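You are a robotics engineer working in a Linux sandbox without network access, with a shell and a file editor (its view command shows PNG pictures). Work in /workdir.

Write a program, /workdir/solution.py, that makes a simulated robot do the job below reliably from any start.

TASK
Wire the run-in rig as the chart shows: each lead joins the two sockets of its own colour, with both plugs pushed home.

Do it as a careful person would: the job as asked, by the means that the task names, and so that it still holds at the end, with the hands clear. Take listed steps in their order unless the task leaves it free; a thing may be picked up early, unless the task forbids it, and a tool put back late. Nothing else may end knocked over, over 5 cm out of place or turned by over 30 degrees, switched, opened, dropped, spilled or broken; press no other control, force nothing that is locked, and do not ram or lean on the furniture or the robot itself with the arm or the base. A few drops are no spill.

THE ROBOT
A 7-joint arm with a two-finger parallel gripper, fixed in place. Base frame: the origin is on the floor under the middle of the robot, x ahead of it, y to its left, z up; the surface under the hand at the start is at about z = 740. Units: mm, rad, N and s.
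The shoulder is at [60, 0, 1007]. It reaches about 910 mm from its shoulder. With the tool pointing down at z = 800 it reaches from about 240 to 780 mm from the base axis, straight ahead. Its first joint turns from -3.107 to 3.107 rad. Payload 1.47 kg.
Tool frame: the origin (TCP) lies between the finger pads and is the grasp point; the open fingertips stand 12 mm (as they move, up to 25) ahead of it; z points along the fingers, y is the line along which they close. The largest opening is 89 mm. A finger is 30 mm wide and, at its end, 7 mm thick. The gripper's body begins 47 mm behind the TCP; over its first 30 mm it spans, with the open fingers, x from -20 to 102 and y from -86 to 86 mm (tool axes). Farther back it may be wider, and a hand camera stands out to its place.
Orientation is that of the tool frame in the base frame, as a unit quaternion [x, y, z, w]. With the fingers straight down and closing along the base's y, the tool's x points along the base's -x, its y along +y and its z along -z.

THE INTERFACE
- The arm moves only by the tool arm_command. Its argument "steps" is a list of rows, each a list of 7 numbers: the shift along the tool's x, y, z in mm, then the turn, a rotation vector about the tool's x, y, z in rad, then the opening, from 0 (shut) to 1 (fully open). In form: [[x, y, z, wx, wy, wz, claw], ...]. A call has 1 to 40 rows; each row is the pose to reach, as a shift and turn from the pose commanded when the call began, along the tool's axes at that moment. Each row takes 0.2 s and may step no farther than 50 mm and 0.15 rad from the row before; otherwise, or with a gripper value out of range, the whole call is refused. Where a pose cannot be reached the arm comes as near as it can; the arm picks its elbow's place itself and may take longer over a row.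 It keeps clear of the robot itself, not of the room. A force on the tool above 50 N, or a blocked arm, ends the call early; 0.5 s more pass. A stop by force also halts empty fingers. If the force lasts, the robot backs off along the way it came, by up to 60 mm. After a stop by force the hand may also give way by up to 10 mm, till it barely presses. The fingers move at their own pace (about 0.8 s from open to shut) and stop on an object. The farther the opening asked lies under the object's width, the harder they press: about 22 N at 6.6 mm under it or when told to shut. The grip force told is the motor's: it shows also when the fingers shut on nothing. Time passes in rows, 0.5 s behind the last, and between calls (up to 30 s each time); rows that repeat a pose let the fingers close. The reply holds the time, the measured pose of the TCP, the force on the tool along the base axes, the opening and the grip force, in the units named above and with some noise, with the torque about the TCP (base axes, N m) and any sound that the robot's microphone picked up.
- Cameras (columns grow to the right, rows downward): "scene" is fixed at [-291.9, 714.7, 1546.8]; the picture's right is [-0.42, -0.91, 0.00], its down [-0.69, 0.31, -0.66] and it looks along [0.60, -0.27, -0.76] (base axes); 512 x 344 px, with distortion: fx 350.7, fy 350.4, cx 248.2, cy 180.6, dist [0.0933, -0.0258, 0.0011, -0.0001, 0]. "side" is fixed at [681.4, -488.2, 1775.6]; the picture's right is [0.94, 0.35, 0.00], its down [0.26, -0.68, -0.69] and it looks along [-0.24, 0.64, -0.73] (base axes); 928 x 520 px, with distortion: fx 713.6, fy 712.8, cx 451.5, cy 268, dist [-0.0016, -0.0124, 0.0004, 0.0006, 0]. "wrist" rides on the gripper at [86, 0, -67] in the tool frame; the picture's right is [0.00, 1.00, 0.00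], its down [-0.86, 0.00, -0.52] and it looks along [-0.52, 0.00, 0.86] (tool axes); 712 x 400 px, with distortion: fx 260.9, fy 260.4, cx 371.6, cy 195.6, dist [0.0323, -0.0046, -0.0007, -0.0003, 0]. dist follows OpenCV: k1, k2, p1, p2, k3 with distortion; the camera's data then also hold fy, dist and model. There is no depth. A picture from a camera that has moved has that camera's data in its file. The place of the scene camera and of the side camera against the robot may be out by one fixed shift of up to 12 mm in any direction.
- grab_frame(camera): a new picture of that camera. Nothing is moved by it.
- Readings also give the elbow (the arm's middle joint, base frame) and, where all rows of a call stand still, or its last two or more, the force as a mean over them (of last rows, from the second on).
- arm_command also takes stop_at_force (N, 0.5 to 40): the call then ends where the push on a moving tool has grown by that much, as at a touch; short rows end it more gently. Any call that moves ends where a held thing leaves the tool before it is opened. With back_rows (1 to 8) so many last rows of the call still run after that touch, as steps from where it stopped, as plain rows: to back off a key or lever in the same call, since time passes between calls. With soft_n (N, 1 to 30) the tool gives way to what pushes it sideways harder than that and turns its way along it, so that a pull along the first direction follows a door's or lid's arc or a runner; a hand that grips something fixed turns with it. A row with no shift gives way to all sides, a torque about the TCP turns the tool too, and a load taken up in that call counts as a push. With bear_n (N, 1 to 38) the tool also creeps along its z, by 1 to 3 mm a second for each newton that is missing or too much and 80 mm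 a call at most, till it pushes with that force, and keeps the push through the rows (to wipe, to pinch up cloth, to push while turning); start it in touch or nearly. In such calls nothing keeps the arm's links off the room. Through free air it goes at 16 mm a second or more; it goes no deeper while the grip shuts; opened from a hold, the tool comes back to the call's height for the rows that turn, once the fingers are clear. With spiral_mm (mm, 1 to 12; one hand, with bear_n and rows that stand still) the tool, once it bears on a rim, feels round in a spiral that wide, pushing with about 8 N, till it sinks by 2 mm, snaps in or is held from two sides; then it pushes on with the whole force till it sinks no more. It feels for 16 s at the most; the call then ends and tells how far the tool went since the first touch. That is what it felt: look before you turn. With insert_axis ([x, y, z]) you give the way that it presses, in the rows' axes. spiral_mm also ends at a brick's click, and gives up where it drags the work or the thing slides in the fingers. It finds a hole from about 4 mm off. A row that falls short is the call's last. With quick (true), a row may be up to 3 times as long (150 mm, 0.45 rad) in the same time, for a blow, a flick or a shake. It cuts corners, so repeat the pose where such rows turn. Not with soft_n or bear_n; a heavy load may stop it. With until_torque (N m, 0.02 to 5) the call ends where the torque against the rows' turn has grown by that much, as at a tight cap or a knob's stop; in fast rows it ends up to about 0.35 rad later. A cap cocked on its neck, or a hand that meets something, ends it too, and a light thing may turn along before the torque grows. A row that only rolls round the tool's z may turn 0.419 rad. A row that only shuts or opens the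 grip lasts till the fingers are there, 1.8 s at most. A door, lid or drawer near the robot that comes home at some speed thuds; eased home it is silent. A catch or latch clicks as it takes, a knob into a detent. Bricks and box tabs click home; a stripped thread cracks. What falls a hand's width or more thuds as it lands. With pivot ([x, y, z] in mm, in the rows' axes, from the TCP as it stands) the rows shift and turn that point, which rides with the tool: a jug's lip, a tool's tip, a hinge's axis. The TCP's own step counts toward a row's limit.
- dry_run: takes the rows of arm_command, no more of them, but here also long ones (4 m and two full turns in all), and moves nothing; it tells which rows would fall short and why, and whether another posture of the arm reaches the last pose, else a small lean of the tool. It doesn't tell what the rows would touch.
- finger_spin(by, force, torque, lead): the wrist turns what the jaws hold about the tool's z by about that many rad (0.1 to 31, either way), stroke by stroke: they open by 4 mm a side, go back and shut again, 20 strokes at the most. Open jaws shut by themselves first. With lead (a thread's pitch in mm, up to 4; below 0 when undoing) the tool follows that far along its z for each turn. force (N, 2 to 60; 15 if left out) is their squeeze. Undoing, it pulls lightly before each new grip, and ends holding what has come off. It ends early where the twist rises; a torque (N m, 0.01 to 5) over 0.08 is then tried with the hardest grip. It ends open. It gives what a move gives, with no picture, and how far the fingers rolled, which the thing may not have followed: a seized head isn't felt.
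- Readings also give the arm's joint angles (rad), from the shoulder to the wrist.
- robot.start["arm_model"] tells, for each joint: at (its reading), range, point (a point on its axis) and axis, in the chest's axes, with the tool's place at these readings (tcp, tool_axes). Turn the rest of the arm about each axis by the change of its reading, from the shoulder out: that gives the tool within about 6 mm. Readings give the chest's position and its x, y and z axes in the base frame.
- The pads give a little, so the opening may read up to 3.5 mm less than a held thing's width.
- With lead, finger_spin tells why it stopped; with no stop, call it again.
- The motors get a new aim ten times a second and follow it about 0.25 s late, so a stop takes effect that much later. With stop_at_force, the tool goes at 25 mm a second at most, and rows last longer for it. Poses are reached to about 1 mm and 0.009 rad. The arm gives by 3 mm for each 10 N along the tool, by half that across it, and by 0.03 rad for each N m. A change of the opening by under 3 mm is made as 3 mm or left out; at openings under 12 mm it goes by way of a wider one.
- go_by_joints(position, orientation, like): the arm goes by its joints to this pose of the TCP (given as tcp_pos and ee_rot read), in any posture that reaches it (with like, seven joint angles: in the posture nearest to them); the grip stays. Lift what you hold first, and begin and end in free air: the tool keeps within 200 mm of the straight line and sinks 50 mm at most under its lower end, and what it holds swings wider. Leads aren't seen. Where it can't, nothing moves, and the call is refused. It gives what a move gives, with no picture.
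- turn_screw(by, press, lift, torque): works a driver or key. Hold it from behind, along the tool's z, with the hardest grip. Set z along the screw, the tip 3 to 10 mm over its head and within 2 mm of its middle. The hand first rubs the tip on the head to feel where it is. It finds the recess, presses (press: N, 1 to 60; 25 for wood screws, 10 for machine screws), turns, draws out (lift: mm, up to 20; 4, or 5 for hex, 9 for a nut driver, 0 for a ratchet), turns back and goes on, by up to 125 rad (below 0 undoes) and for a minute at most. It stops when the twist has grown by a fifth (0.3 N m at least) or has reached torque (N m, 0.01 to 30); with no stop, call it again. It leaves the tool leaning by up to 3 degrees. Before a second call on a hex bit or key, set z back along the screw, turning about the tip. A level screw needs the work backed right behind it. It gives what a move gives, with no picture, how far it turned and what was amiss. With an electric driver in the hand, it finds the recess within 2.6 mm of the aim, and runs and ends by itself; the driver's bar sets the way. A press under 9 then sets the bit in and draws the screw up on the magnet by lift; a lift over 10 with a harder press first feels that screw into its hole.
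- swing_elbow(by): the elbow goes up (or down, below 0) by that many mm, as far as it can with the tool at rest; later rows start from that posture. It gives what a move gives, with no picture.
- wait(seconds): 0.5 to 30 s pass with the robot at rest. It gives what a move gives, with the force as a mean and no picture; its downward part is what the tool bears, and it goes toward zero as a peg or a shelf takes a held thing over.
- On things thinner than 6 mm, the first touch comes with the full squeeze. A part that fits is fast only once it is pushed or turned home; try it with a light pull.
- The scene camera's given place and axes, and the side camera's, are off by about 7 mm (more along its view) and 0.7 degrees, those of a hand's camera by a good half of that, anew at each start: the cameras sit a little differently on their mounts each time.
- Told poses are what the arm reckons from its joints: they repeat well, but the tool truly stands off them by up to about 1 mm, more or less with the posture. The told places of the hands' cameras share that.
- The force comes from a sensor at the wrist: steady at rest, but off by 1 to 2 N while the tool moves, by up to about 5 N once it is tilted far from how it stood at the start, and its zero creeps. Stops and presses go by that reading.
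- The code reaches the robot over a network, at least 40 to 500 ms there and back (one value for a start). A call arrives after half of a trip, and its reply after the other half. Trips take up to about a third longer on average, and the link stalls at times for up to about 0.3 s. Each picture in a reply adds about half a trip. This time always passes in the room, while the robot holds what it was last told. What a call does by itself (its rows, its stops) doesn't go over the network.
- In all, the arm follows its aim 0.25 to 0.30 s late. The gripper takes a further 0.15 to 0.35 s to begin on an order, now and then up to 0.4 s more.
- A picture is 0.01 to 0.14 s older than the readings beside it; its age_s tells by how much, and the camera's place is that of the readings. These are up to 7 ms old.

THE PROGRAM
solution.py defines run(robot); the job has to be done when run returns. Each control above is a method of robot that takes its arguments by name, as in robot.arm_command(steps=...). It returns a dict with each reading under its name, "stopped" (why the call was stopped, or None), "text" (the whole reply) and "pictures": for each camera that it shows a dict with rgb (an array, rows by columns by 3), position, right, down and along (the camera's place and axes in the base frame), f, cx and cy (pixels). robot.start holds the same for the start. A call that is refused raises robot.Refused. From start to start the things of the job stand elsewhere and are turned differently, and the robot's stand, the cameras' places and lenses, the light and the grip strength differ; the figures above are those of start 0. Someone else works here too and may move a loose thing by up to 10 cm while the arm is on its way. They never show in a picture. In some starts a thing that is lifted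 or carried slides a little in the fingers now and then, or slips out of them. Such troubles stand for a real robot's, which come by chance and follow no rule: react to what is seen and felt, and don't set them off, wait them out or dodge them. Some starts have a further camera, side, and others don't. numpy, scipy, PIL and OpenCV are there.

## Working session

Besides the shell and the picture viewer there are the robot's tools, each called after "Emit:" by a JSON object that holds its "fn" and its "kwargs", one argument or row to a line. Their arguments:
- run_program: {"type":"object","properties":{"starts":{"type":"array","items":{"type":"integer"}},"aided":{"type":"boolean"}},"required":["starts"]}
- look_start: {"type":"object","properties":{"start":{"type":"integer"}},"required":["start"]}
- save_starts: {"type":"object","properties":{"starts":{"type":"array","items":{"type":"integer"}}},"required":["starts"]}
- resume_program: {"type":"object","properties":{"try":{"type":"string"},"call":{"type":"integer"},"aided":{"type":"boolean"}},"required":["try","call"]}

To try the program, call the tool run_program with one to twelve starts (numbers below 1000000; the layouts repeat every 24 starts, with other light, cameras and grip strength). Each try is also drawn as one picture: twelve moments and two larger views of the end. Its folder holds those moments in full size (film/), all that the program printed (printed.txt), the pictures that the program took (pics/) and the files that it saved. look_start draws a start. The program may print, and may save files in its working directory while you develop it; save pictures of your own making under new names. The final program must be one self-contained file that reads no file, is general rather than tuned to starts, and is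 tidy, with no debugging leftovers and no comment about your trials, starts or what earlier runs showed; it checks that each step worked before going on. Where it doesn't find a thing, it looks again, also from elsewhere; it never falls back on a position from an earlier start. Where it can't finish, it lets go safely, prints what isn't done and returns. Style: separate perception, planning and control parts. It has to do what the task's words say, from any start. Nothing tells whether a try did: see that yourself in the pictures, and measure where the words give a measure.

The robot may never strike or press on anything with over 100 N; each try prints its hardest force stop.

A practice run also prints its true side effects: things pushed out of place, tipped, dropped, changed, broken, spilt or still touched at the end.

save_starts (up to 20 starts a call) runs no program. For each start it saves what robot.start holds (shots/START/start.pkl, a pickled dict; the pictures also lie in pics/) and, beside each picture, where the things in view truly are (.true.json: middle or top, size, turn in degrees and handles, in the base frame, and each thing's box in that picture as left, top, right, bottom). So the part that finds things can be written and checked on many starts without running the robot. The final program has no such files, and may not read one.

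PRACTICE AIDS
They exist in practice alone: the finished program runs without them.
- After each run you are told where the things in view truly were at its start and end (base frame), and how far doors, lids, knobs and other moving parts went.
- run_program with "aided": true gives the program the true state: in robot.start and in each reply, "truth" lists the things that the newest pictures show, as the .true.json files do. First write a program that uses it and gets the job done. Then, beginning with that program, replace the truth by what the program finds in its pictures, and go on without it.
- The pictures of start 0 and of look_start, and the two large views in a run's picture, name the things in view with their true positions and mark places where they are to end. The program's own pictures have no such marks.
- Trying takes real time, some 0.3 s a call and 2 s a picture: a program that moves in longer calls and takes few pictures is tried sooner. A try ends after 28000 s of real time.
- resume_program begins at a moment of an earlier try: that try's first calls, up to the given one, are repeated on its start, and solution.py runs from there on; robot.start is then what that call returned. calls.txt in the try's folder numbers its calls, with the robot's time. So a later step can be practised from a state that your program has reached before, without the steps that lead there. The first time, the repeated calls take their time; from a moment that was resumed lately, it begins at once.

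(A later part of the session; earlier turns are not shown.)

```bash
cd /workdir && cat parts/p3_do.py
```

```text
# ======================================================================== control

HOME_TOLERANCE = 1.3     # a plug that shows farther out than this is pushed again
SAG = 0.5                # of the tip of a held plug


class Setback(Exception):
    """A step did not work; the job goes on from a fresh look."""


class Arm:
    """Moves the hand and keeps its readings."""

    def __init__(self, robot):
        self.robot = robot
        self.kinematics = Kinematics(robot.start)
        self.snaps = 0
        self.note(robot.start)
        self.aim, self.claw = self.pose, min(self.opening / MAX_OPENING, 1.0)

    def note(self, reply):
        self.pose = Pose(reply["tcp_pos"], Rotation.from_quat(reply["ee_rot"]).as_matrix())
        self.joints = np.array(reply["joint angles"], float)
        self.opening, self.force = reply["opening"], np.array(reply["contact_force"], float)
        self.stopped = bool(reply.get("stopped"))
        self.snaps += "snap" in str(reply.get("heard"))

    def move(self, *waypoints, opening=None, rest=1, stride=45.0, guard=None, pushing=False):
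        """Goes straight from waypoint to waypoint; False if it was stopped or fell short.

        guard is the growth of force that stops it; with pushing it need not arrive, and keeps up the push.
        """
        if opening is not None:
            self.claw = opening / MAX_OPENING
        path, last = [], self.aim
        for waypoint in waypoints:
            step = last.step_to(waypoint)
            count = int(np.ceil(max(np.linalg.norm(step[:3]) / stride, np.linalg.norm(step[3:]) / 0.13, 1)))
            path += [last.nudged(step * min(k / count, 1)) for k in range(1, count + rest + 1)]
            last = waypoint
        options = {} if guard is None else {"stop_at_force": guard}
        for first in range(0, len(path), 20):
            part = path[first:first + 20]
            rows = [self.aim.step_to(pose).tolist() + [self.claw] for pose in part]
            self.note(self.robot.arm_command(steps=rows, **options))
            self.aim = part[-1]
            if self.stopped or not (pushing or self.aim.near(self.pose, 4, 0.05)):
                self.aim = Pose(self.pose.p, self.aim.R) if self.aim.near(self.pose, np.inf, 0.015) else self.pose
                return False
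            if not pushing:
                self.aim = Pose((self.aim.p + self.pose.p) / 2, self.aim.R)
        return True

    def set_fingers(self, opening):
        self.move(self.aim, opening=opening, rest=3, pushing=True)

    def grip(self, least, most):
        """Shuts the fingers in small steps, so that nothing is wedged; True if they hold a width in this range."""
        force = self.force
        for opening in np.arange(19, max(least - 3.5, 5), -3.3):
            if not self.move(self.aim, opening=opening, rest=0, pushing=True) or np.linalg.norm(self.force - force) > 8:
                return False
        if least < self.opening < most + 1.5:
            self.set_fingers(0)
        return self.claw == 0 and least < self.opening < most

    def relax(self):
        """Ends a push by aiming at where the hand is."""
        self.move(Pose(self.pose.p, self.aim.R), pushing=True)

    def feel_for_hole(self, direction):
        """Bears lightly in a direction and feels round in a spiral until the tip sinks."""
        self.note(self.robot.arm_command(steps=[[0.0] * 6 + [self.claw]] * 6, bear_n=10, spiral_mm=5,
                                         insert_axis=(self.aim.R.T @ direction).tolist()))
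        self.aim = self.pose

    def go_by_joints(self, pose, posture):
        try:
            reply = self.robot.go_by_joints(position=pose.p.tolist(), like=posture.tolist(),
                                            orientation=Rotation.from_matrix(pose.R).as_quat().tolist())
        except self.robot.Refused:
            return False
        self.note(reply)
        arrived = self.pose.near(pose, 4, 0.05)
        self.aim = pose if arrived else self.pose
        return arrived

    def picture(self):
        return self.robot.grab_frame(camera="wrist")["pictures"]["wrist"]


class Wiring:
    """The job, step by step, each step checked before the next."""

    MOST_MOVES, MOST_DRAWS, MOST_RESEATS = 60, 8, 8

    def __init__(self, robot):
        self.arm, self.bench = Arm(robot), Bench()
        self.kinematics = self.arm.kinematics
        self.planner = Planner(self.kinematics, self.bench)
        self.first_view = self.bench.view_of(robot.start["pictures"]["wrist"], self.arm.pose, self.arm.opening)
        self.searched, self.reseated, self.home = {}, [], set()

    # ---------------------------------------------------------------- getting about and looking

    def look(self):
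        return self.bench.view_of(self.arm.picture(), self.arm.pose, self.arm.opening)

    def slacken(self):
        """Gives way to a cord that pulls the hand sideways."""
        arm = self.arm
        pull = arm.force * [1, 1, 0]
        if np.linalg.norm(pull) > 3:
            target = arm.aim.shifted(30 * unit(pull))
            if self.planner.clears_rig(target, arm.opening, 6):
                arm.move(target, guard=7)

    def rise(self, height):
        """Draws the hand straight up to a height or to the end of its reach; False if a cord keeps it down."""
        arm, z = self.arm, self.bench.rig.bench_z + height
        for guard in (8, 10, 13, 17, 21, 25):
            if arm.aim.p[2] > z - 8 or arm.move(arm.aim.at_height(z), guard=guard, rest=0) or not arm.stopped:
                return True
            self.slacken()
            if arm.opening < 38:
                arm.set_fingers(arm.opening + 5)
        return arm.aim.p[2] > z - 30

    def travel(self, pose, opening, posture=None):
        """Takes the empty hand up, across and down to a pose, turning the wrist right round if it must."""
        arm, planner = self.arm, self.planner
        posture = self.kinematics.best_posture(pose, arm.joints) if posture is None else posture
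        if posture is None or not planner.clears_rig(pose, opening):
            return False
        connected = self.kinematics.connected(arm.joints, posture)
        if connected and arm.aim.near(pose, 30, 0.4) and arm.move(pose, opening=opening, guard=8):
            return True
        if not self.rise(TRAVEL_HEIGHT):
            return False
        over = planner.overhead(pose)
        if not (connected and arm.move(over, opening=opening) and self.kinematics.connected(arm.joints, posture)):
            arm.move(planner.in_lane(planner.overhead(arm.aim), TRAVEL_HEIGHT), opening=opening)
            gate = planner.in_lane(over, TRAVEL_HEIGHT)
            turned = arm.go_by_joints(gate, posture) or arm.go_by_joints(*self.kinematics.eased(gate, posture))
            if not (turned and arm.move(over)):
                return False
        return arm.move(pose)

    def look_from(self, place, angles):
        """A view from a place in the rig's frame; None if the hand cannot get there."""
        pose = self.planner.station(place, angles, self.arm.joints)
        return self.look() if pose is not None and self.travel(pose, MAX_OPENING) else None

    def find_rig(self):
        """Looks for the sockets from where the hand is, then from higher places all round."""
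        arm, view = self.arm, self.first_view
        azimuth = heading_of(arm.pose.p - self.kinematics.shoulder)
        height = max(arm.pose.p[2], NOMINAL_BENCH_Z + 330)
        for swing in (0, 0.5, -0.5, 1.0, -1.0, 1.6, -1.6, None):
            self.bench.rig = find_rig(view)
            if self.bench.rig is not None or swing is None:
                break
            lookout = tool_pose(self.kinematics.shoulder + 400 * level(azimuth + swing), azimuth + swing - 0.3)
            arm.move(arm.aim.at_height(height), lookout.at_height(height), opening=MAX_OPENING)
            view = self.look()
        return self.bench.rig is not None

    def survey(self):
        """Calibrates the camera on the sockets from several places, and notes the plugs seen from there."""
        bench, views, good_views, error = self.bench, [], 0, np.inf
        for station in CALIBRATION_STATIONS + SPARE_STATIONS:
            if station in SPARE_STATIONS and good_views >= 4 and error < 0.4:
                break
            view = self.look_from(*station)
            if view is None:
                continue
            if not views:
                bench.rig = find_rig(view) or bench.rig
                bench.colour = bench_colour_in(view, bench.rig)
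                view.segment(bench.colour)
            views.append(view)
            bench.rig, bench.mount, counts, error = calibrate(views, bench.rig, bench.mount, 12)
            good_views = sum(count >= 3 for count in counts)
        for view in views:
            view.set_mount(bench.mount)
            bench.update(view)
        return good_views >= 2 and error < 1

    def search(self, colour):
        """Looks for plugs of a colour from the likeliest place not yet tried; False if none is left."""
        rig = self.bench.rig
        likely = np.array([-200, 1.2 * np.mean([SOCKETS[k][1] for k in rig.sockets_of(colour)]), 200])
        for station in sorted(SEARCH_STATIONS, key=lambda station: np.linalg.norm(station[0] - likely)):
            if station not in self.searched:
                view = self.searched[station] = self.look_from(*station)
                if view is not None:
                    self.bench.update(view)
                    return True
        return False

    # ---------------------------------------------------------------- handling a plug

    def hover(self, pick):
        if not self.travel(pick.tool.shifted(HOVER_HEIGHT * UP), pick.grip.opening, pick.posture):
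            self.planner.failed_grips.append(pick.grip.spot)
            raise Setback("could not get over a plug")

    def approach(self, plug, socket):
        """Hovers over a plug until a look from there confirms the pick; returns the plug as seen then, and the pick."""
        planner = self.planner
        pick = planner.plan_pick(planner.grips_for(plug), socket, self.arm.joints)
        for loyalty in (0.5, 2, 6, 12):
            if pick is None:
                break
            self.hover(pick)
            view, expected = self.look(), plug
            seen = self.bench.update(view, [plug.colour])
            plug = min(seen, key=lambda other: np.linalg.norm(other.pose.p - expected.pose.p), default=None)
            if plug is None or np.linalg.norm(plug.pose.p - expected.pose.p) > 60:
                if pick.grip.part == "cord" and shows_cord(view, expected.colour, pick.grip.spot):
                    return expected, pick
                self.bench.forget(expected)
                self.bench.phantoms.append(expected.pose.p)
                raise Setback(f"a {expected.colour} plug is not where it was seen")
            pick = planner.plan_pick(planner.grips_for(plug), socket, self.arm.joints, loyalty)
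            if pick is not None and pick.ready:
                return plug, pick
        planner.failed_grips += [grip.spot for grip in planner.grips_for(plug)]
        raise Setback(f"no way to grip a {plug.colour} plug")

    def grasp(self, colour, pick):
        """Closes the fingers on a plug or its cord; returns the plug's pose in the tool frame.

        A plug that lies rolled onto an edge is wider and higher; one held by its cord is taken to trail straight.
        """
        arm, grip = self.arm, pick.grip
        self.bench.disturb(colour, grip.spot.p)
        self.searched = {}
        arm.move(pick.tool.shifted(HOVER_HEIGHT * UP), pick.tool.shifted(50 * UP), opening=grip.opening, rest=0)
        arm.move(pick.tool, guard=5, stride=8)
        if arm.pose.p[2] - pick.tool.p[2] + grip.gap < 7.5 and arm.grip(*grip.widths):
            heading = grip.spot.heading + np.pi * grip.backwards
            centre = np.r_[grip.centre[:2], grip.spot.p[2] + max(BODY_HALF, arm.opening / 2)]
            if grip.part == "cord":
                centre = grip.spot.p + grip.setback * level(heading) + BODY_HALF * UP
            return Pose(arm.pose.to_local(centre) * [1, 0, 1], pick.tool.R.T @ turn(heading * UP))
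        self.planner.failed_grips.append(grip.spot)
        self.let_go(grip.opening)
        self.bench.update(self.look())
        raise Setback(f"missed a {colour} plug")

    def let_go(self, opening=GRIP_OPENING - 2):
        """Opens the fingers and draws them straight up."""
        self.arm.set_fingers(opening)
        self.rise(CARRY_HEIGHT + 15)

    def carry(self, *waypoints):
        """Moves what is held, gently enough to notice a cord that catches."""
        width = self.arm.opening
        arrived = self.arm.move(*waypoints, guard=7, rest=0)
        if self.arm.opening < 0.6 * width:
            self.let_go()
            self.bench.update(self.look())
            raise Setback("a plug slipped out of the fingers")
        return arrived

    def lift(self, held):
        """Draws the held plug clear of the face and of seated plugs, and up to the lane."""
        arm, rig = self.arm, self.bench.rig
        tip = rig.frame.to_local((arm.pose * held).to_base([PIN_TIP, 0, 0]))
        raised = arm.aim.shifted(16 * UP - 4 * rig.inward)
        drawn = raised.shifted(-np.clip(tip[0] + 46, 0, 50) * rig.inward)
        up = drawn.at_height(rig.bench_z + CARRY_HEIGHT)
        return self.carry(raised, drawn, up, self.planner.in_lane(up, CARRY_HEIGHT))

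    def lay_down(self):
        """Lowers the hand until it or what it holds touches the bench, lets go and looks at the place."""
        arm = self.arm
        self.slacken()
        lowest = arm.aim.to_base(hand_points(round(arm.opening)))[:, 2].min()
        arm.move(arm.aim.shifted((self.bench.rig.bench_z + 2 - lowest) * UP), guard=4, rest=0)
        self.let_go()
        self.bench.update(self.look())

    def set_down(self, colour, held, dragged=False):
        """Takes the held plug to a free spot, low over the bench if it is dragged by its cord, and lays it there."""
        arm, rig = self.arm, self.bench.rig
        height = arm.aim.p[2] + DRAG_LIFT if dragged else rig.bench_z + CARRY_HEIGHT
        target = self.planner.plan_set_down(colour, arm.pose, held, arm.joints, dragged)
        if target is None:
            target = self.planner.in_lane(arm.aim.shifted(-50 * rig.inward), 0)
        self.carry(arm.aim.shifted(-4 * rig.inward).at_height(height), target.at_height(height))
        self.lay_down()

    def draw_out(self, colour):
        """Finds in space a lead whose plug does not lie open on the bench, and draws its end to a free spot."""
        leads = carve([view for view in self.searched.values() if view is not None], self.bench.rig)
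        self.searched = {}
        grips = self.planner.grips_in_space(colour, leads)
        pick = self.planner.plan_pick(grips, self.bench.open_sockets(colour)[0], self.arm.joints)
        if pick is None:
            raise Setback(f"no way to take the {colour} lead")
        self.hover(pick)
        held = self.grasp(colour, pick)
        self.planner.failed_grips.append(pick.grip.spot)
        self.set_down(colour, held, dragged=True)

    # ---------------------------------------------------------------- plugging in

    def slid_along_sight(self, held, advance):
        """The held pose whose tip is so much farther ahead and yet shows at the same place in the picture."""
        sight = held.to_base([PIN_TIP, 0, 0]) - self.first_view.tool.to_local(self.first_view.camera.p)
        return held.shifted(advance * sight / (sight @ held.R[:, 0]))

    def tool_for(self, held, hole, depth):
        """The hand's pose that holds a plug square to the face, with its tip this deep in the hole."""
        rig = self.bench.rig
        return Pose(hole + (depth - PIN_TIP) * rig.inward, rig.frame.R) * held.inverse()

    def depth_of(self, held, hole):
        return float(((self.arm.pose * held).to_base([PIN_TIP, 0, 0]) - hole) @ self.bench.rig.inward)

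    def push_home(self, held, hole):
        """Pushes a plug whose pin is in the hole, harder if need be; True if it was heard to snap in."""
        snaps = self.arm.snaps
        for overtravel in (6.5, 11):
            self.arm.move(self.tool_for(held, hole, PIN_LENGTH + overtravel), stride=3, rest=2, guard=30, pushing=True)
            self.arm.relax()
            if self.arm.snaps > snaps:
                return True
        return False

    def enter(self, held, hole, feel):
        """Puts the pin a little way into the hole, with feel by a spiral; returns how deep it got."""
        self.carry(self.tool_for(held, hole, -3 if feel else -5))
        if feel:
            self.arm.feel_for_hole(self.bench.rig.inward)
        else:
            self.arm.move(self.tool_for(held, hole, 6), stride=1.5, rest=2, pushing=True)
        return self.depth_of(held, hole)

    def insert(self, socket, held):
        """Brings the held plug to its socket and pushes it home; False if the pin did not get into the hole."""
        arm, rig = self.arm, self.bench.rig
        before = self.tool_for(held, rig.holes[socket], -STAND_OFF)
        if not self.carry(before.at_height(rig.bench_z + CARRY_HEIGHT), before):
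            return False
        view = self.look()
        held, hole = refine_hold(view, SOCKETS[socket][0], held), find_hole(view, rig.holes[socket], rig)
        hole = (rig.holes[socket] if hole is None else hole) + SAG * UP
        if held is None or not self.planner.clears_rig(self.tool_for(held, hole, PIN_LENGTH - 6), arm.opening):
            return False
        for feel in (False, True, True):
            depth = self.enter(held, hole, feel)
            if depth > 3:
                felt = (arm.pose * held).to_base([PIN_TIP - depth, 0, 0])
                snapped = self.push_home(held, felt if feel else hole)
                depth = self.depth_of(held, hole)
                if snapped or depth > 10:
                    return True
            held = self.slid_along_sight(held, np.clip(np.clip(depth, -1, 1.5) - depth, -6, 6))
            arm.move(self.tool_for(held, hole, -3), pushing=True)
        self.carry(self.tool_for(held, hole, -STAND_OFF))
        return False

    def look_at_sockets(self, left):
        return self.look_from((-35, left, CARRY_HEIGHT + 25), (0, 0, 0))

    def gap_at(self, socket, view):
        """How far a socket's plug stands out, or None; unless the view shows it home, also judged from either side."""
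        rig = self.bench.rig
        gaps = [view and seat_gap(view, rig, socket)]
        if gaps[0] is None or gaps[0] > HOME_TOLERANCE:
            views = [self.look_at_sockets(SOCKETS[socket][1] + side) for side in (30, -30)]
            gaps += [seat_gap(view, rig, socket) for view in views if view is not None]
        gaps = [gap for gap in gaps if gap is not None]
        return float(np.median(gaps)) if gaps else None

    def grasp_in_socket(self, socket, gap):
        """Takes hold of a plug that stands out of its socket; returns its pose in the tool frame, or None."""
        arm, rig = self.arm, self.bench.rig
        plug = rig.seat(socket).shifted(-gap * rig.inward)
        tool = tool_pose(plug.p - (USUAL_SETBACK + 1) * rig.inward + 20 * UP, rig.heading)
        if self.travel(tool.shifted(45 * UP), GRIP_OPENING - 2) and arm.move(tool, guard=5) and arm.grip(*BODY_WIDTHS):
            return arm.pose.inverse() * plug
        return None

    def give_up(self, socket, held):
        """Takes a plug that would not go in away from its socket and lays it down, to begin afresh."""
        self.planner.failed_sockets.append(socket)
        self.carry(self.planner.in_lane(self.arm.aim, CARRY_HEIGHT))
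        self.set_down(SOCKETS[socket][0], held)

    def check_seat(self, socket, view):
        """Notes whether a socket's plug is home. One that stands out is pushed again, and pulled out if that fails."""
        hole, seated = self.bench.rig.holes[socket], self.bench.seated
        self.home.discard(socket)
        gap = self.gap_at(socket, view)
        while gap is not None and gap > HOME_TOLERANCE and self.reseated.count(socket) < self.MOST_RESEATS:
            self.reseated.append(socket)
            held = self.grasp_in_socket(socket, gap)
            if held is not None and self.reseated.count(socket) % 3 == 0:
                seated.discard(socket)
                self.arm.move(self.tool_for(held, hole, -STAND_OFF), stride=4, guard=25)
                return self.give_up(socket, held)
            if held is not None:
                self.push_home(held, hole)
            self.let_go()
            gap = self.gap_at(socket, self.look())
        if gap is None:
            seated.discard(socket)
        elif gap <= HOME_TOLERANCE:
            self.home.add(socket)

    def wire(self, plug, socket):
        """Takes one plug to its socket, or else to a spot from which that is easier."""
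        plug, pick = self.approach(plug, socket)
        held = self.grasp(plug.colour, pick)
        self.bench.forget(plug)
        if pick.grip.part == "cord":
            self.planner.failed_grips.append(pick.grip.spot)
            return self.set_down(plug.colour, held, dragged=True)
        if not self.lift(held):
            self.planner.failed_grips.append(pick.grip.spot)
            return self.lay_down()
        if not pick.direct:
            return self.set_down(plug.colour, held)
        if not self.insert(socket, held):
            return self.give_up(socket, held)
        self.let_go()
        view = self.look()
        self.bench.seated.add(socket)
        self.bench.update(view)
        self.check_seat(socket, view)

    def inspect(self):
        """Looks at every seated plug once more, from the front; True if none has come out."""
        count = len(self.bench.seated)
        for group in ((7, 8, 9), (4, 5, 6), (2, 3), (0, 1)):
            view = self.look_at_sockets(np.mean([SOCKETS[socket][1] for socket in group]))
            for socket in self.bench.seated.intersection(group):
                self.check_seat(socket, view)
        return len(self.bench.seated) == count

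    def choose(self):
        """The next plug and its socket, looking round for plugs as needed; None if no plug can be taken."""
        bench = self.bench
        while len(self.searched) < 2 and bench.unseen_colours():
            self.search(bench.unseen_colours()[0])
        move = self.planner.next_move(self.arm.pose.p)
        while move is None and bench.open_colours() and self.search(bench.open_colours()[0]):
            move = self.planner.next_move(self.arm.pose.p)
        return move

    def work(self):
        """Wires plug after plug until all are seen to be seated, or nothing more helps."""
        bench, draws = self.bench, 0
        for _ in range(self.MOST_MOVES):
            try:
                move, colours = self.choose(), bench.open_colours()
                if move is not None:
                    self.wire(*move)
                elif colours and draws < self.MOST_DRAWS:
                    draws += 1
                    self.draw_out(colours[draws % len(colours)])
                elif self.inspect():
                    break
            except (Setback, self.arm.robot.Refused, ValueError, cv2.error) as setback:
                print("Trying again:", setback)
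                if self.arm.claw == 0:
                    self.lay_down()

    def do(self):
        """Does the job; returns what is left undone."""
        bench = self.bench
        if not (self.find_rig() and self.survey()):
            return ["the rig's sockets were not found, so no lead is plugged in"]
        self.work()
        if self.rise(TRAVEL_HEIGHT):
            self.arm.move(self.planner.in_lane(self.arm.aim, TRAVEL_HEIGHT))
        return [f"{colour} socket {k + 1} of 10 has " + ("a plug that is not home" if k in bench.seated else "no plug")
                for k, (colour, _) in enumerate(SOCKETS) if k not in self.home]


def run(robot):
    undone = Wiring(robot).do()
    print("Not done: " + "; ".join(undone) if undone else "All ten plugs are home.")
```

```bash
cd /workdir && cat parts/p2_plan.py; cat parts/p9_dev.py
```

```text
# ======================================================================== planning

GRIP_OPENING = 26.0
BODY_WIDTHS, CORD_WIDTHS = (10.8, 19.0), (0.6, 10.5)     # that the shut fingers may read
USUAL_SETBACK = 8.0      # of the TCP behind the middle of a plug
HOVER_HEIGHT = 70.0      # of the hand over a grip, where it looks at the plug
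CARRY_HEIGHT = 100.0     # of the TCP over the bench
TRAVEL_HEIGHT = 215.0    # of the TCP over the bench, where no loop of cord reaches the fingers
LANE = -95.0             # the hand travels at least this far in front of the face
DRAG_LIFT = 18.0         # of a cord by which a plug is drawn along
STAND_OFF = 24.0         # of the pin from the face, where plug and hole are both in sight
LEANS = np.radians([0, 6, 12, 22])
HOPELESS = 20.0          # the cost from which a grip is not tried

# Places to look from, in the rig's frame: TCP, then heading, lean and roll in degrees.
CALIBRATION_STATIONS = (((-155, 20, 310), (0, 0, 0)), ((-110, 220, 160), (0, 0, -20)), ((-95, 120, 120), (-30, 0, 0)),
                        ((-85, 0, 160), (0, 20, 0)), ((-50, -46, 85), (0, 0, 0)), ((-120, -200, 160), (-10, 0, 15)))
SPARE_STATIONS = tuple(((-75, y, 140), (y / 30, 0, 0)) for y in range(-260, 261, 130))
SEARCH_STATIONS = tuple(((x, y, z), (y / 30, lean, 0))
                        for x, z, lean in ((-140, 190, 0), (-20, 160, -22)) for y in range(-390, 391, 130))


class Kinematics:
    """Joint angles for poses of the tool, from the told model of the arm."""

    def __init__(self, start):
        model = start["arm_model"]
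        chest = Pose(start["chest position"], np.transpose(start["chest axes"]))
        self.rest = np.array(model["at"], float)
        self.points = chest.to_base(model["point"])
        self.axes = np.array([unit(chest.R @ axis) for axis in model["axis"]])
        self.tool = chest * Pose(model["tcp"], np.transpose(model["tool_axes"]))
        self.shoulder = self.points[0]
        self.low, self.high = np.transpose(model["range"]) + np.array([[0.06], [-0.06]])
        self.low[[0, 2, 3, 4]], self.high[[0, 2, 4]] = (-1.95, -1.3, 0.75, -1.1), (1.95, 1.3, 1.1)

    def forward(self, joints):
        pose = Pose(np.zeros(3), np.eye(3))
        for point, axis, angle in zip(self.points, self.axes, joints - self.rest):
            rotation = turn(axis * angle)
            pose = pose * Pose(point - rotation @ point, rotation)
        return pose * self.tool

    def distance(self, place):
        return float(np.linalg.norm((place - self.shoulder)[:2]))

    def postures(self, pose):
        """The joint angles that reach a pose with the elbow up: two sets near the stop of the wrist's roll."""
        def errors(joints):
            return np.r_[self.forward(joints).step_to(pose) * [1, 1, 1, 300, 300, 300], joints[2], joints[4]]

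        azimuth = heading_of(pose.p - self.shoulder)
        roll = wrap(azimuth - pose.heading)
        postures = []
        for last in {roll, roll - 2 * np.pi * np.sign(roll)} if abs(roll) > 2.3 else {roll}:
            guess = self.plain_posture(azimuth, last)
            fit = least_squares(errors, guess, bounds=(self.low, self.high), max_nfev=30, ftol=1e-3)
            if np.linalg.norm(fit.fun[:6]) < 0.5:
                postures.append(fit.x)
        return postures

    def plain_posture(self, azimuth, roll):
        return np.clip([azimuth, 0.4, 0, 1.8, 0, 1.0, roll], self.low + 0.01, self.high - 0.01)

    def eased(self, pose, posture):
        """A pose and posture at the same place that keep the wrist's roll farther from its stop."""
        azimuth, roll = heading_of(pose.p - self.shoulder), np.clip(posture[6], -2.2, 2.2)
        return tool_pose(pose.p, azimuth - roll), self.plain_posture(azimuth, roll)

    @staticmethod
    def connected(first, second):
        """Whether the hand gets from one posture to the other by the shorter turn, with the elbow not swung round."""
        return abs((second - first) @ [1, 0, 1, 0, 0, 0, -1]) < 2.6 and abs(first[2]) < 1.6

    def effort(self, posture, present):
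        return 0.5 * posture[2] ** 2 + (0 if self.connected(present, posture) else 0.5)

    def best_posture(self, pose, present, direct=False):
        """The easiest posture for a pose, or None; with direct, only one that needs no full turn of the wrist."""
        postures = [posture for posture in self.postures(pose) if not direct or self.connected(present, posture)]
        return min(postures, key=lambda posture: self.effort(posture, present), default=None)


@functools.lru_cache(maxsize=None)
def hand_points(opening):
    return np.concatenate([grid(*(np.linspace(low, high, 3) for low, high in box)) for box in hand_boxes(opening)])


def hand_clearance(tool, opening, spheres):
    """The least distance of the hand, with the slot between its fingers, from rows of centre and radius."""
    if not len(spheres):
        return np.inf
    local, half = tool.to_local(spheres[:, :3]), opening / 2 + 7
    slot = ((-15, 15), (-half, half), (-50, finger_reach(opening)))
    return min(np.min(box_distance(local, box) - spheres[:, 3]) for box in hand_boxes(opening) + [slot])


def plug_spheres(poses):
    along = np.array([[x, 0, 0] for x in (-28, -21, -13, -3, 7, 16, 22, 28)], float)
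    radii = [3.3, 4.7, 7, 7, 7, 2, 2, 2]
    return np.array([np.c_[pose.to_base(along), radii] for pose in poses]).reshape(-1, 4)


def cord_spheres(rig, socket):
    """Where the cord of a seated plug is likely to hang, up to the middle of the lead's loop."""
    span = SOCKETS[sum(rig.sockets_of(SOCKETS[socket][0])) - socket][1] - SOCKETS[socket][1]
    radius, lengths = abs(span) / 2, np.arange(8, CORD_LENGTH / 2 + 8, 11)
    straight = np.minimum(lengths, (CORD_LENGTH - np.pi * radius) / 2)
    angles = (lengths - straight) / radius
    points = np.c_[BOOT_END - straight - radius * np.sin(angles), span / 2 * (1 - np.cos(angles)),
                   -40 * ramp(lengths, 0, 130) ** 1.5]
    return np.c_[rig.seat(socket).to_base(points), 3 + lengths / 12]


class Grip:
    """A way to take hold of a lead whose plug has its middle at centre.

    spot: where the fingers close, at the level that the lead lies on, heading as the hand does;
    part: "body" if the plug can go in as it is held, else "end" or "cord";
    gap: of the fingertips over the spot; widths: the least and most that the shut fingers may read;
    crowding: the share of the cost that comes from other leads.
    """

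    def __init__(self, centre, spot, part="body", backwards=False, opening=GRIP_OPENING):
        self.centre, self.part, self.backwards, self.opening = centre, part, backwards, opening
        self.spot, self.setback = spot.nudged([0, 0, 0, 0, 0, np.pi * backwards]), np.linalg.norm((centre - spot.p)[:2])
        self.gap, self.widths = (0.8, CORD_WIDTHS) if part == "cord" else (1.5, BODY_WIDTHS)
        self.cost, self.crowding, self.least_lean = 0.0, 0.0, 0.0

    def leans(self):
        """The leans of the hand at which the fingertips still reach well down the sides of the body."""
        return LEANS[self.gap + (self.setback * (self.part != "cord") + 5) * np.sin(LEANS) < 9.5]

    def tool(self, lean=0.0):
        """The pose of the hand that has its fingertips on the spot."""
        tool = tool_pose(np.zeros(3), self.spot.heading, lean)
        tips = self.spot.p + (self.gap + 15 * np.sin(lean)) * UP
        return tool.shifted(tips - finger_reach(self.opening) * tool.R[:, 2])


class Pick:
    """A grip with the hand's pose and posture for it.

    direct: the plug can go straight to its socket; ready: the hand already hovers over the grip.
    """

    def __init__(self, grip, tool, posture, direct, ready, cost):
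        self.grip, self.tool, self.posture = grip, tool, posture
        self.direct, self.ready, self.cost = direct, ready, cost


class Planner:
    """Chooses what to do next, and how, from what is known of the bench."""

    def __init__(self, kinematics, bench):
        self.kinematics, self.bench = kinematics, bench
        self.failed_grips, self.failed_sockets = [], []

    def station(self, place, angles, joints):
        """A pose to look from, given in the rig's frame and turned a little if the arm gets there more easily so."""
        rig, kinematics, options = self.bench.rig, self.kinematics, []
        heading, lean, roll = np.radians(angles)
        for swing in (0, -0.2, 0.2, -0.45, 0.45):
            pose = tool_pose(rig.frame.to_base(place), rig.heading + heading + swing, lean, roll)
            for posture in kinematics.postures(pose):
                options.append((abs(swing) + kinematics.effort(posture, joints), pose))
        return min(options, key=lambda option: option[0])[1] if options else None

    def in_lane(self, pose, height):
        """The pose drawn back to the lane in front of the rig, at a height over the bench."""
        rig = self.bench.rig
        ahead = max(rig.frame.to_local(pose.p)[0] - LANE, 0)
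        return pose.shifted(-ahead * rig.inward).at_height(rig.bench_z + height)

    def overhead(self, pose):
        """The pose raised to the height for travel, at a distance from the shoulder that suits the arm."""
        outward, distance = unit((pose.p - self.kinematics.shoulder) * [1, 1, 0]), self.kinematics.distance(pose.p)
        height = max(pose.p[2], self.bench.rig.bench_z + TRAVEL_HEIGHT)
        return pose.shifted((np.clip(distance, 450, 660) - distance) * outward).at_height(height)

    def clears_rig(self, tool, opening, margin=2.0):
        return self.bench.rig.clearance(tool.to_base(hand_points(round(opening)))).min() > margin

    def blocking(self, tool, opening, sockets, loop_cost=4.0):
        """The cost of having the hand here while these sockets are taken: by a plug, its stiff cord end or its loop."""
        rig, cost = self.bench.rig, 0.0
        for socket in sockets:
            if np.linalg.norm(rig.holes[socket] - tool.p) < 260:
                cord = cord_spheres(rig, socket)
                cost += (20 * ramp(hand_clearance(tool, opening, plug_spheres([rig.seat(socket)])), 3, 1)
                         + 5 * ramp(hand_clearance(tool, opening, cord[:3]), 2, -3)
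                         + loop_cost * ramp(hand_clearance(tool, opening, cord[3:]), 3, -12))
        return cost

    def usual_grip(self, plug_pose):
        spot = Pose.lying(plug_pose.p, plug_pose.heading).at_height(self.bench.rig.bench_z)
        return Grip(plug_pose.p, spot.nudged([-USUAL_SETBACK, 0, 0, 0, 0, 0]))

    def weigh_cords(self, plug, grip):
        """Notes the cost of cords that lie or hang where the fingers go; a shallow grip stays above those beside."""
        length, sides = np.arange(-16, 17, 2), np.outer([-1, 1], np.arange(9, grip.opening / 2 + 9, 2)).ravel()
        others, seated = set(COLOURS) - {plug.colour}, self.bench.seated_colours()
        strips = grip.spot.to_base(grid(length, sides, [CORD_RADIUS]))
        beside, foreign = plug.cords_at(strips, set(COLOURS)), plug.cords_at(strips, others)
        across = plug.cords_at(grip.spot.to_base(grid(length, (-4, 0, 4), [4 if grip.part == "cord" else 15])), others)
        hanging = plug.cords_at(grip.spot.to_base(grid(length, np.r_[sides, -4, 0, 4], (18, 34))), others & seated)
        shallow = max(beside, hanging) > 0.5 and grip.part != "cord"
        if shallow:
            grip.gap = 5.3
            grip.crowding += 1 + 0.3 * max(grip.setback - USUAL_SETBACK, 0)
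        if max(foreign, across, hanging) > 0.5:
            grip.widths = (grip.widths[0], min(grip.widths[1], 16.0))
        grip.crowding += 4 * beside * (not shallow) + 6 * across + 1.5 * hanging

    def rated(self, grips, obstacles):
        """Those grips that keep clear of the rig, the cheapest first once obstacles and past failures are counted."""
        clear = []
        for grip in grips:
            leans = (lean for lean in grip.leans() if self.clears_rig(grip.tool(lean), grip.opening))
            grip.least_lean = next(leans, None)
            if grip.least_lean is not None:
                tool = grip.tool(grip.least_lean)
                grip.crowding += (10 * ramp(hand_clearance(tool, grip.opening, obstacles), 1.5, -1)
                                  + self.blocking(tool, grip.opening, self.bench.seated, 1.5)
                                  + sum(2 * grip.spot.near(other, 9, 0.3) + 1.5 * grip.spot.near(other, 25, np.inf)
                                        for other in self.failed_grips))
                grip.cost += 0.4 * (grip.opening < GRIP_OPENING) + 5 * grip.least_lean + grip.crowding
                clear.append(grip)
        return sorted(clear, key=lambda grip: grip.cost)

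    def grips_for(self, plug):
        """The ways to take a plug that lies on the bench, by its body or by the cord behind it."""
        floor = Pose.lying(plug.pose.p, plug.pose.heading).at_height(self.bench.rig.bench_z)
        spots = [(floor.nudged([-setback, 0, 0, 0, 0, 0]), cost, part) for setback, cost, part in
                 ((USUAL_SETBACK, 0, "body"), (15, 0.9, "body"), (22, 2.5, "body"), (-5, 5, "end"))]
        spots += [(pose.at_height(floor.p[2]), 6 + 0.4 * k, "cord") for k, pose in enumerate(plug.cord[1:10:2])]
        under_loop = any(np.linalg.norm(plug.pose.p - place) < 10 for place in self.bench.under_loops)
        grips = []
        for (spot, cost, part), backwards, opening in itertools.product(spots, (False, True), (GRIP_OPENING, 21.0)):
            grip = Grip(plug.pose.p, spot, "end" if backwards and part == "body" else part, backwards, opening)
            grip.cost = max(cost, 3) + 3 if backwards else cost
            grip.crowding = 9.0 * (under_loop and part != "cord")
            self.weigh_cords(plug, grip)
            grips.append(grip)
        return self.rated(grips, plug_spheres([other.pose for other in self.bench.loose if other is not plug]))

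    def grips_in_space(self, colour, leads):
        """The ways to take a lead near its loose end, wherever that hangs, given the points of all leads."""
        bench, own = self.bench, leads[colour]
        anchors = bench.anchors(colour)
        for anchor in anchors:
            own = own[np.linalg.norm(own - anchor - 30 * bench.rig.inward, axis=1) > 45]
        if not len(own):
            return []
        others = np.concatenate([points for name, points in leads.items() if name != colour])
        end, pieces = loose_end(own)
        grips = []
        for (piece, clearness), backwards in itertools.product(pieces, (False, True)):
            spot = piece.at_height(max(piece.p[2] - 11, bench.rig.bench_z))
            grip = Grip(end, spot, "cord", backwards, 30.0)
            inside = box_distance(spot.to_local(others), ((-16, 16), (-22, 22), (0, 100))) < 0
            grip.widths, grip.crowding = (CORD_WIDTHS[0], BODY_WIDTHS[1]), 6 * ramp(np.sum(inside), 0, 25)
            grip.cost = (min(np.linalg.norm(piece.p - end) / 25, 8) + 8 * ramp(clearness, 0.5, 0.2) + backwards
                         + sum(6 * ramp(np.linalg.norm(piece.p - anchor), 105, 35) for anchor in anchors))
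            grips.append(grip)
        return self.rated(grips, [])

    def pairing_cost(self, plug, socket):
        """The cost of a lead's first plug going to this socket: a crossed cord, or the other plug dragged along."""
        rig, hole, cost = self.bench.rig, self.bench.rig.holes[socket], 0.0
        for twin in (other.pose.p for other in self.bench.loose_of(plug.colour) if other is not plug):
            rest = rig.holes[sum(rig.sockets_of(plug.colour)) - socket]
            side = (plug.pose.p - twin) @ rig.left
            cost += (3 * (side * (hole - rest) @ rig.left < 0) + 1 * (side * (hole - twin) @ rig.left < 0)
                     + max(np.linalg.norm(twin - hole) - CORD_LENGTH, 0) / 100)
        return cost

    def lifting_cost(self, plug, other):
        """The cost of taking a plug up while another lies loose on a lead that crosses over its own."""
        return max((ramp(np.linalg.norm(plug.pose.p - place), 200, 60)
                    * (1 + 7 * ramp(np.linalg.norm(other.pose.p - place), 150, 30))
                    for upper, lower, place in self.bench.crossings if (upper, lower) == (other.colour, plug.colour)),
                   default=0.0)

    def urgency_cost(self, plug, grips, hand):
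        """Why a plug should wait: it is crowded, doubtful or far.

        One that is awkward anyhow needs the room now.
        """
        awkward = min(grip.cost - grip.crowding for grip in grips)
        return (grips[0].cost - 1.3 * awkward + 3 * (1 - plug.trust) + np.linalg.norm(plug.pose.p - hand) / 700
                + max(self.kinematics.distance(plug.pose.p) - 715, 0) / 30
                + 2.5 * (len(self.bench.open_sockets(plug.colour)) - 1))

    def next_move(self, hand):
        """The plug and socket that begin the order in which the plugs are least in each other's way, or None."""
        bench = self.bench
        plugs, now, blocked = [], [], []
        for plug in bench.loose:
            grips = self.grips_for(plug)
            if grips and grips[0].cost < HOPELESS:
                plugs.append(plug)
                now.append(self.urgency_cost(plug, grips, hand))
                tool = self.usual_grip(plug.pose).tool()
                blocked.append([min(self.blocking(tool, GRIP_OPENING, [k]), 10) for k in range(len(SOCKETS))])
        under = [[self.lifting_cost(plug, other) for other in plugs] for plug in plugs]
        pairing = {(n, k): self.pairing_cost(plug, k)
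                   for n, plug in enumerate(plugs) for k in bench.open_sockets(plug.colour)}

        def options(left, taken):
            for (n, k), pair in pairing.items():
                if n in left and k not in taken:
                    first = all(SOCKETS[other][0] != plugs[n].colour for other in taken)
                    cost = pair * first + sum(blocked[n][other] for other in taken) + sum(under[n][m] for m in left)
                    yield cost + rest(left - {n}, taken | {k}), n, k

        @functools.lru_cache(maxsize=None)
        def rest(left, taken):
            return min((cost for cost, _, _ in options(left, taken)), default=0.0)

        moves = [(cost + now[n] + 2 * self.failed_sockets.count(k), n, k)
                 for cost, n, k in options(frozenset(range(len(plugs))), frozenset())]
        return (plugs[min(moves)[1]], min(moves)[2]) if moves else None

    def plan_pick(self, grips, socket, joints, loyalty=0.0):
        """The best of these grips on a plug that is bound for a socket, as a pick; None if none will do.

        loyalty is the cost of a pick over which the hand does not yet hover.
        """
        rig, kinematics, best = self.bench.rig, self.kinematics, None
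        below = kinematics.forward(joints).shifted(-HOVER_HEIGHT * UP)

        @functools.lru_cache(maxsize=None)
        def at_socket(lean):
            return kinematics.postures(tool_pose(rig.seat(socket).p + 20 * UP, rig.heading, lean))

        for grip in grips:
            if grip.cost >= (HOPELESS if best is None else min(best.cost, HOPELESS)):
                break
            for lean in (lean for lean in grip.leans() if lean >= grip.least_lean):
                tool = grip.tool(lean)
                postures = kinematics.postures(tool) if self.clears_rig(tool, grip.opening) else []
                for posture in postures:
                    onward = [other for other in at_socket(lean) if kinematics.connected(posture, other)]
                    direct = bool(onward) and grip.part == "body"
                    ready = kinematics.connected(joints, posture) and below.near(tool, 25, 0.3)
                    cost = grip.cost + 5 * (lean - grip.least_lean) + loyalty * (not ready)
                    cost += kinematics.effort(posture, joints)
                    cost += kinematics.effort(onward[0], posture) if direct else 3.5 * (grip.part == "body")
                    if best is None or cost < best.cost:
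                        best = Pick(grip, tool, posture, direct, ready, cost)
                if postures:
                    break
        return best

    def plan_set_down(self, colour, tool, held, joints, dragged):
        """The hand's pose that lays a plug on a free spot, from where it is easily picked up again.

        held is the plug's pose in the tool frame; a dragged plug trails behind the hand on its cord.
        """
        bench, rig = self.bench, self.bench.rig
        here = (tool * held).p
        anchors = bench.anchors(colour)
        tether = 0.85 * (CORD_LENGTH - BOOT_END - np.linalg.norm((here - tool.p)[:2])) if dragged else 185
        headings, targets = np.radians([0, -30, 30, -65, 65]), []
        for x, y, heading in grid(np.arange(-200, -79, 20), np.arange(-400, 401, 20), headings):
            spot = Pose.lying(rig.frame.to_base([x, y, BODY_HALF]), rig.heading + heading)
            target, distance = spot * held.inverse(), np.linalg.norm((spot.p - here)[:2])
            if distance < 260 and rig.frame.to_local(target.p)[0] > -235:
                cost = (abs(heading) + distance / 120 + max(x + 100, 0) / 20
                        + sum(max(np.linalg.norm(target.p - anchor) - tether, 0) / 6 for anchor in anchors)
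                        + max(self.kinematics.distance(spot.p) - 660, 0) / 20
                        + max(430 - self.kinematics.distance(target.p), 0) / 40
                        + 3 * sum(np.linalg.norm(spot.p - other.p) < 30 for other in self.failed_grips)
                        + 4 * dragged * abs(wrap(heading_of(tool.p - target.p) - spot.heading)))
                targets.append((cost, spot, target))
        area = grid(np.arange(-36, 37, 3), np.arange(-24, 25, 3), [0])
        neighbours = plug_spheres([other.pose for other in bench.loose])

        def crowding(spot, target):
            hands = [self.usual_grip(spot).tool(), target] + [tool.nudged(tool.step_to(target) / 2)] * dragged
            return (50 * bench.clutter(spot.to_base(area), colour).mean()
                    + 5 * (hand_clearance(target, 40, neighbours) < 3)
                    + sum(self.blocking(hand, GRIP_OPENING, bench.seated) for hand in hands))

        targets = [(cost + crowding(spot, target), target)
                   for cost, spot, target in sorted(targets, key=lambda entry: entry[0])[:300]]
        for _, target in sorted(targets, key=lambda entry: entry[0])[:60]:
            if self.clears_rig(target, GRIP_OPENING) and self.kinematics.best_posture(target, joints, True) is not None:
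                return target
        return None




# ---- development wrapper (not part of the final program)
import pickle, time, traceback
np.set_printoptions(precision=1, suppress=True, linewidth=200)
LIMIT = 2000
_LOG = []
_T = [0.0]
_W = [None]
_F = []
def say(*a):
    if not _F: _F.append(open('trace.txt', 'w'))
    print('%6.1f' % _T[0], *a, flush=True, file=_F[0])
class Setback(Exception):
    def __init__(s, text):
        super().__init__(text); say('SETBACK', text)
class Recorder:
    def __init__(s, robot):
        s.r, s.start, s.Refused = robot, robot.start, robot.Refused
        _LOG.append(('start', None, dict(robot.start, pictures={k: dict(p, rgb=None) for k, p in robot.start['pictures'].items()}))); s.n = 0; s.truth = robot.start.get('truth')
    def __getattr__(s, name):
        def call(**kw):
            if _T[0] - s.start['t'] > LIMIT: raise TimeoutError('watchdog')
            try: r = getattr(s.r, name)(**kw)
            except s.Refused as e:
                _LOG.append((name, kw, str(e))); say('REFUSED', name, e); raise
            _T[0] = r.get('t', _T[0])
            q = dict(r)
            if q.get('pictures'):
                s.n += 1
                q['pictures'] = {k: dict(p, rgb=None) for k, p in q['pictures'].items()}
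                say('   picture', s.n, 'call', len(_LOG))
            _LOG.append((name, kw, q))
            if r.get('stopped'): say('   STOP call', len(_LOG) - 1, ('force' if 'as much as was asked' in r['stopped'] else r['stopped'][:150]), r.get('contact_force'), r.get('opening'))
            if name == 'go_by_joints': say('   by joints', r['joint angles'])
            if 'out of reach' in r['text']: say('   SHORT call', len(_LOG) - 1)
            for k in r:
                if 'sound' in k or 'heard' in k: say('   SOUND', r[k])
            return r
        return call
def _loc(p):
    rig = _W[0].bench.rig
    return '%s h%.0f' % (rig.frame.to_local(p.p), np.degrees(wrap(p.heading - rig.heading)))
def _hook(owner, name, after):
    f = owner[name] if isinstance(owner, dict) else getattr(owner, name)
    def g(*a, **k):
        r = f(*a, **k); after(r, *a, **k); return r
    if isinstance(owner, dict): owner[name] = g
    else: setattr(owner, name, g)
G = globals()
_hook(G, 'calibrate', lambda r, *a: say('calibrate', r[1][:3], np.degrees(r[1][3:]), r[0].frame.p, r[2], round(r[3], 2)))
_hook(Bench, 'update', lambda r, b, *a: say('   loose', ' | '.join('%s%s %s %.2f' % ('*' * (p in r), p.colour[:3], _loc(p.pose), p.trust) for p in b.loose if p in r), '; kept', len(b.loose) - len(r)))
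_hook(Planner, 'next_move', lambda r, *a: say('MOVE', r and (r[0].colour, _loc(r[0].pose), '%.2f' % r[0].trust, r[1]), sorted({u[:3] + '>' + l[:3] for u, l, _ in a[0].bench.crossings if {u, l} <= set(a[0].bench.open_colours())})))
_hook(Planner, 'plan_pick', lambda r, *a: say('   pick', r and (r.grip.part, 'set %.0f' % np.linalg.norm((r.grip.centre - r.grip.spot.p)[:2]), r.grip.opening, r.grip.gap, 'lean %.0f' % np.degrees(np.arccos(-r.tool.R[2, 2])), 'direct' if r.direct else 'STAGE', 'back' * r.grip.backwards, '%.1f %.1f %.1f' % (r.grip.crowding, r.grip.cost, r.cost), str(r.posture[[2, 6]]))))
_hook(Planner, 'plan_set_down', lambda r, pl, c, t, held, *a: say('   set down', r and _loc(r * held)))
_hook(Wiring, 'grasp', lambda r, w, *a: say('   grasp', r.p))
_hook(G, 'find_pin', lambda r, *a: r is None and say('   NO PIN'))
_hook(G, 'refine_hold', lambda r, v, c, h: say('   pin', r and (h.to_local(r.to_base([PIN_TIP, 0, 0])) - [PIN_TIP, 0, 0]), r and 'pitch %.1f' % -np.degrees(h.step_to(r)[4])))
_hook(Arm, 'grip', lambda r, a, *o: say('   shut', a.opening, r, 'force', _LOG[-1][2]['grasp_force']))
_hook(G, 'shows_body', lambda r, *a: r or say('   NO BODY'))
_hook(Arm, 'feel_for_hole', lambda r, *a: say('   SPIRAL'))
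_hook(G, 'find_hole', lambda r, v, g, rig: say('   hole', None if r is None else rig.frame.R.T @ (r - g)))
_hook(Wiring, 'depth_of', lambda r, w, held, hole: say('   depth', w.bench.rig.frame.R.T @ ((w.arm.pose * held).to_base([PIN_TIP, 0, 0]) - hole), 'F', w.bench.rig.frame.R.T @ w.arm.force))
_hook(G, 'seat_gap', lambda r, v, rig, k: say('   gap', k, r if r is None else round(r, 1)))
_hook(Wiring, 'search', lambda r, w, c: say('search', c, r))
_hook(Planner, 'grips_in_space', lambda r, pl, c, leads: say('TUG', c, {k: len(v) for k, v in leads.items()}, [(_loc(g.spot), g.backwards, round(g.cost, 1), round(g.crowding, 1)) for g in r[:3]]))
def run(robot):
    t0 = time.time(); rec = Recorder(robot)
    try:
        _W[0] = Wiring(rec); undone = _W[0].do()
        print("Not done: " + "; ".join(undone) if undone else "All ten plugs are home.")
    except Exception:
        print(traceback.format_exc())
    finally:
        pickle.dump(_LOG, open('log.pkl', 'wb'))
    say('real', round(time.time() - t0), 'pictures', rec.n)
```

```bash
cd /workdir && cat rp.py lg.sh t_raw.py t_body.py t_gap4.py t_moved.py; ls runs | tail -50; grep -c "NO BODY" runs/*/trace.txt | grep -v ":0"
```

```text
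"""Helpers to look at recorded runs."""
import pickle,sys,re,glob
exec(''.join(open(f'/workdir/parts/{p}.py').read() for p in ('p0_head','p1_see','p2_plan','p3_do')))
from montage import montage
np.set_printoptions(precision=2,suppress=True,linewidth=200)
import json,os
class Run:
    def __init__(s,name):
        s.dir=f'/workdir/runs/{name}'; s.b=Bench()
        s.calls=[None]+sorted(int(os.path.basename(f).split('_')[0]) for f in glob.glob(s.dir+'/pics/*_wrist.png'))[1:]
        s.log=pickle.load(open(s.dir+'/log.pkl','rb')) if os.path.exists(s.dir+'/log.pkl') else None
        s.idx=[0]+[i for i,(a,_,_) in enumerate(s.log) if a=='grab_frame'] if s.log else None
    def truth(s,k): return s.log[s.idx[k]][2].get('truth',[])
    def pic(s,call):
        f=s.dir+'/pics/%03d_wrist'%call; return dict(json.load(open(f+'.json')),rgb=cv2.imread(f+'.png')[:,:,::-1])
    def view(s,k,opening=88.8):
        c=s.calls[k]; p=s.pic(c)
        if s.log:
            r=[r for n,kw,r in s.log[:s.idx[k]] if not isinstance(r,str) and 'tcp_pos' in r][-1]
            return s.b.view_of(p,Pose(r['tcp_pos'],Rotation.from_quat(r['ee_rot']).as_matrix()),r['opening'])
        d0=pickle.load(open('/workdir/shots/0/start.pkl','rb')); t0=Pose(d0['tcp_pos'],Rotation.from_quat(d0['ee_rot']).as_matrix())
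        cam=t0.inverse()*View(d0['pictures']['wrist'],None,0,np.zeros(6)).told
        return s.b.view_of(p,View(p,None,0,np.zeros(6)).told*cam.inverse(),opening)
    def cal(s,ks=None):
        b=s.b; V=[]; ks=ks or range(1,7 if s.dir.split("/")[-1]>="013" else 6)
        for k in ks:
            V.append(s.view(k))
            if len(V)==1:
                b.rig=find_rig(V[0]) or find_rig(b.view_of(s.pic(0),V[0].tool,88.8)); b.colour=bench_colour_in(V[0],b.rig); V[0].segment(b.colour)
            b.rig,b.mount,c,e=calibrate(V,b.rig,b.mount,12)
        return s
def bgr(v): return v.rgb[:,:,::-1].clip(0,255).astype(np.uint8).copy()
def zoom(v,centre,half,scale,poses=(),text='',img=None):
    u,w=np.round(centre).astype(int); hx,hy=half; u=np.clip(u,hx,v.shape[1]-hx); w=np.clip(w,hy,v.shape[0]-hy)
    im=bgr(v) if img is None else img
    c=cv2.resize(im[w-hy:w+hy,u-hx:u+hx],None,fx=scale,fy=scale,interpolation=cv2.INTER_CUBIC)
    for p in poses:
        for part in PLUG_PARTS: cv2.polylines(c,[cv2.convexHull(((v.project(p.to_base(part))-[u-hx,w-hy]+.5)*scale).astype(np.int32))],True,(255,255,255))
    cv2.putText(c,str(text),(3,16),0,.55,(255,0,255),2); return c
def sheet(run,ks,cols=3,w=530):
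    ims=[]
    for k in ks:
        im=bgr(run.view(k)); cv2.putText(im,str(k),(8,28),0,1,(255,0,255),2); ims.append(im)
    montage(ims,cols,w,'/workdir/tmp/m.png')
#!/bin/bash
cut -c1-${W:-260} runs/$1/trace.txt | grep -v "calibrate\|hole\|SOUND\|depth\|grasp\|it sank" | sed 's/    */ /g; s/\[ */[/g; s/  */ /g' | tr -d "'" | awk '/picture/{pic=$3; next} {print (pic?"p" pic " ":"") $0; pic=""}'
import sys,glob,cv2
from montage import montage
fs=sorted(glob.glob(f'runs/{sys.argv[1]}/pics/*_wrist.png')); ims=[]
for k in sys.argv[2].split(','):
    im=cv2.imread(fs[int(k)]); cv2.putText(im,k,(8,28),0,1,(255,0,255),2); ims.append(im)
montage(ims,int(sys.argv[3]),int(sys.argv[4]),'/workdir/tmp/m.png')
from rp import *
R=Run('007').cal(); b=R.b
txt=open(R.dir+'/printed.txt').read().splitlines()
k=0;sock=None;held=None
for l in txt:
    m=re.search(r'picture (\d+)',l)
    if m: k=int(m.group(1))
    m=re.search(r"MOVE \('(\w+)'.*, (\d)\)",l)
    if m: col,sock=m.group(1),int(m.group(2))
    m=re.search(r'grasp \[(.*)\]',l)
    if m: held=np.array(m.group(1).split(),float); first=True
    if ' held ' in l and first:
        first=False
        v=R.view(k,13); plug=v.tool*Pose(held,np.diag([-1.,1,-1]))
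        top = plug.to_base(grid(np.arange(-15, -4), (-3, 0, 3), [BODY_HALF]))
        pin=find_pin(v,plug)
        print(k,col,{c:round(float(v.sample(top,v.maps[c]).mean()),2) for c in COLOURS},pin and np.array(pin))
    if ' gap ' in l:
        s=int(l.split()[2]); v=R.view(k,24); top=b.rig.seat(s).to_base(grid(np.arange(-15, -4), (-3, 0, 3), [BODY_HALF]))
        g=seat_gap(v,b.rig,s); print('     seat',k,s,round(float(v.sample(top,v.maps[SOCKETS[s][0]]).mean()),2),g and round(g,1))
from rp import *
r = Run('024_start777001').cal()
rig = r.b.rig
for k in range(7, len(r.calls) - 1):
    v = r.view(k)
    loc = rig.frame.to_local(v.tool.p)
    out = []
    for s in (7, 8, 9):
        if v.shows(rig.holes[s], 25) and np.linalg.norm(v.camera.p - rig.holes[s]) < 260 and v.sample(rig.holes[s][None], v.hidden.astype(float))[0] < 0.1:
            g = seat_gap(v, rig, s)
            out.append('%d: %s' % (s, None if g is None else round(g, 1)))
    if out: print(k, r.calls[k], loc.round(), out)
import pickle, glob, sys, numpy as np
for d in sorted(glob.glob('runs/0[12][0-9]_*')):
    try: L = pickle.load(open(d + '/log.pkl', 'rb'))
    except Exception: continue
    homes = {}
    for i, (n, kw, r) in enumerate(L):
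        if not isinstance(r, dict) or n != 'grab_frame': continue
        for t in r.get('truth') or []:
            if 'plug' in t['name'] and abs(t['centre'][2] - 786) <= 1:
                c = np.array(t['centre']); key = (t['name'], round((c[0] - c[1]) / 40))
                near = [k for k in homes if k[0] == t['name'] and abs(homes[k][0][1][0] - homes[k][0][1][1] - c[0] + c[1]) < 6]
                homes.setdefault(near[0] if near else key, []).append((i, c, r.get('t'), t.get('yaw')))
    for k, h in homes.items():
        s = np.array([c[0] + c[1] for _, c, _, _ in h]); j = np.argmax(s >= s.max() - 0)
        if s[j:].min() < s.max() - 1 and len(h) > 2:
            print(d, k[0], [(i, t, int(x - s.max()), y) for (i, c, t, y), x in zip(h, s)])
015_start77
015_start78
015_start79
015_start80
015_start81
015_start82
016_start80
017_start80
018_start80
019_start80
020_start100
020_start101
020_start103
020_start104
020_start106
020_start107
020_start97
020_start98
021_start102
021_start105
021_start121
021_start122
021_start127
021_start131
021_start96
021_start99
022_start12
022_start13
022_start14
022_start15
022_start16
022_start17
023_start18
023_start19
023_start20
023_start21
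023_start22
023_start23
024_start200007
024_start300016
024_start480017
024_start5012
024_start654323
024_start71237
024_start777001
024_start90021
025_start145
025_start169
025_start193
025_start777001
runs/012_start57/trace.txt:1
runs/013_start49/trace.txt:1
runs/014_start49/trace.txt:8
runs/015_start78/trace.txt:1
runs/025_start145/trace.txt:10
runs/025_start777001/trace.txt:1
```

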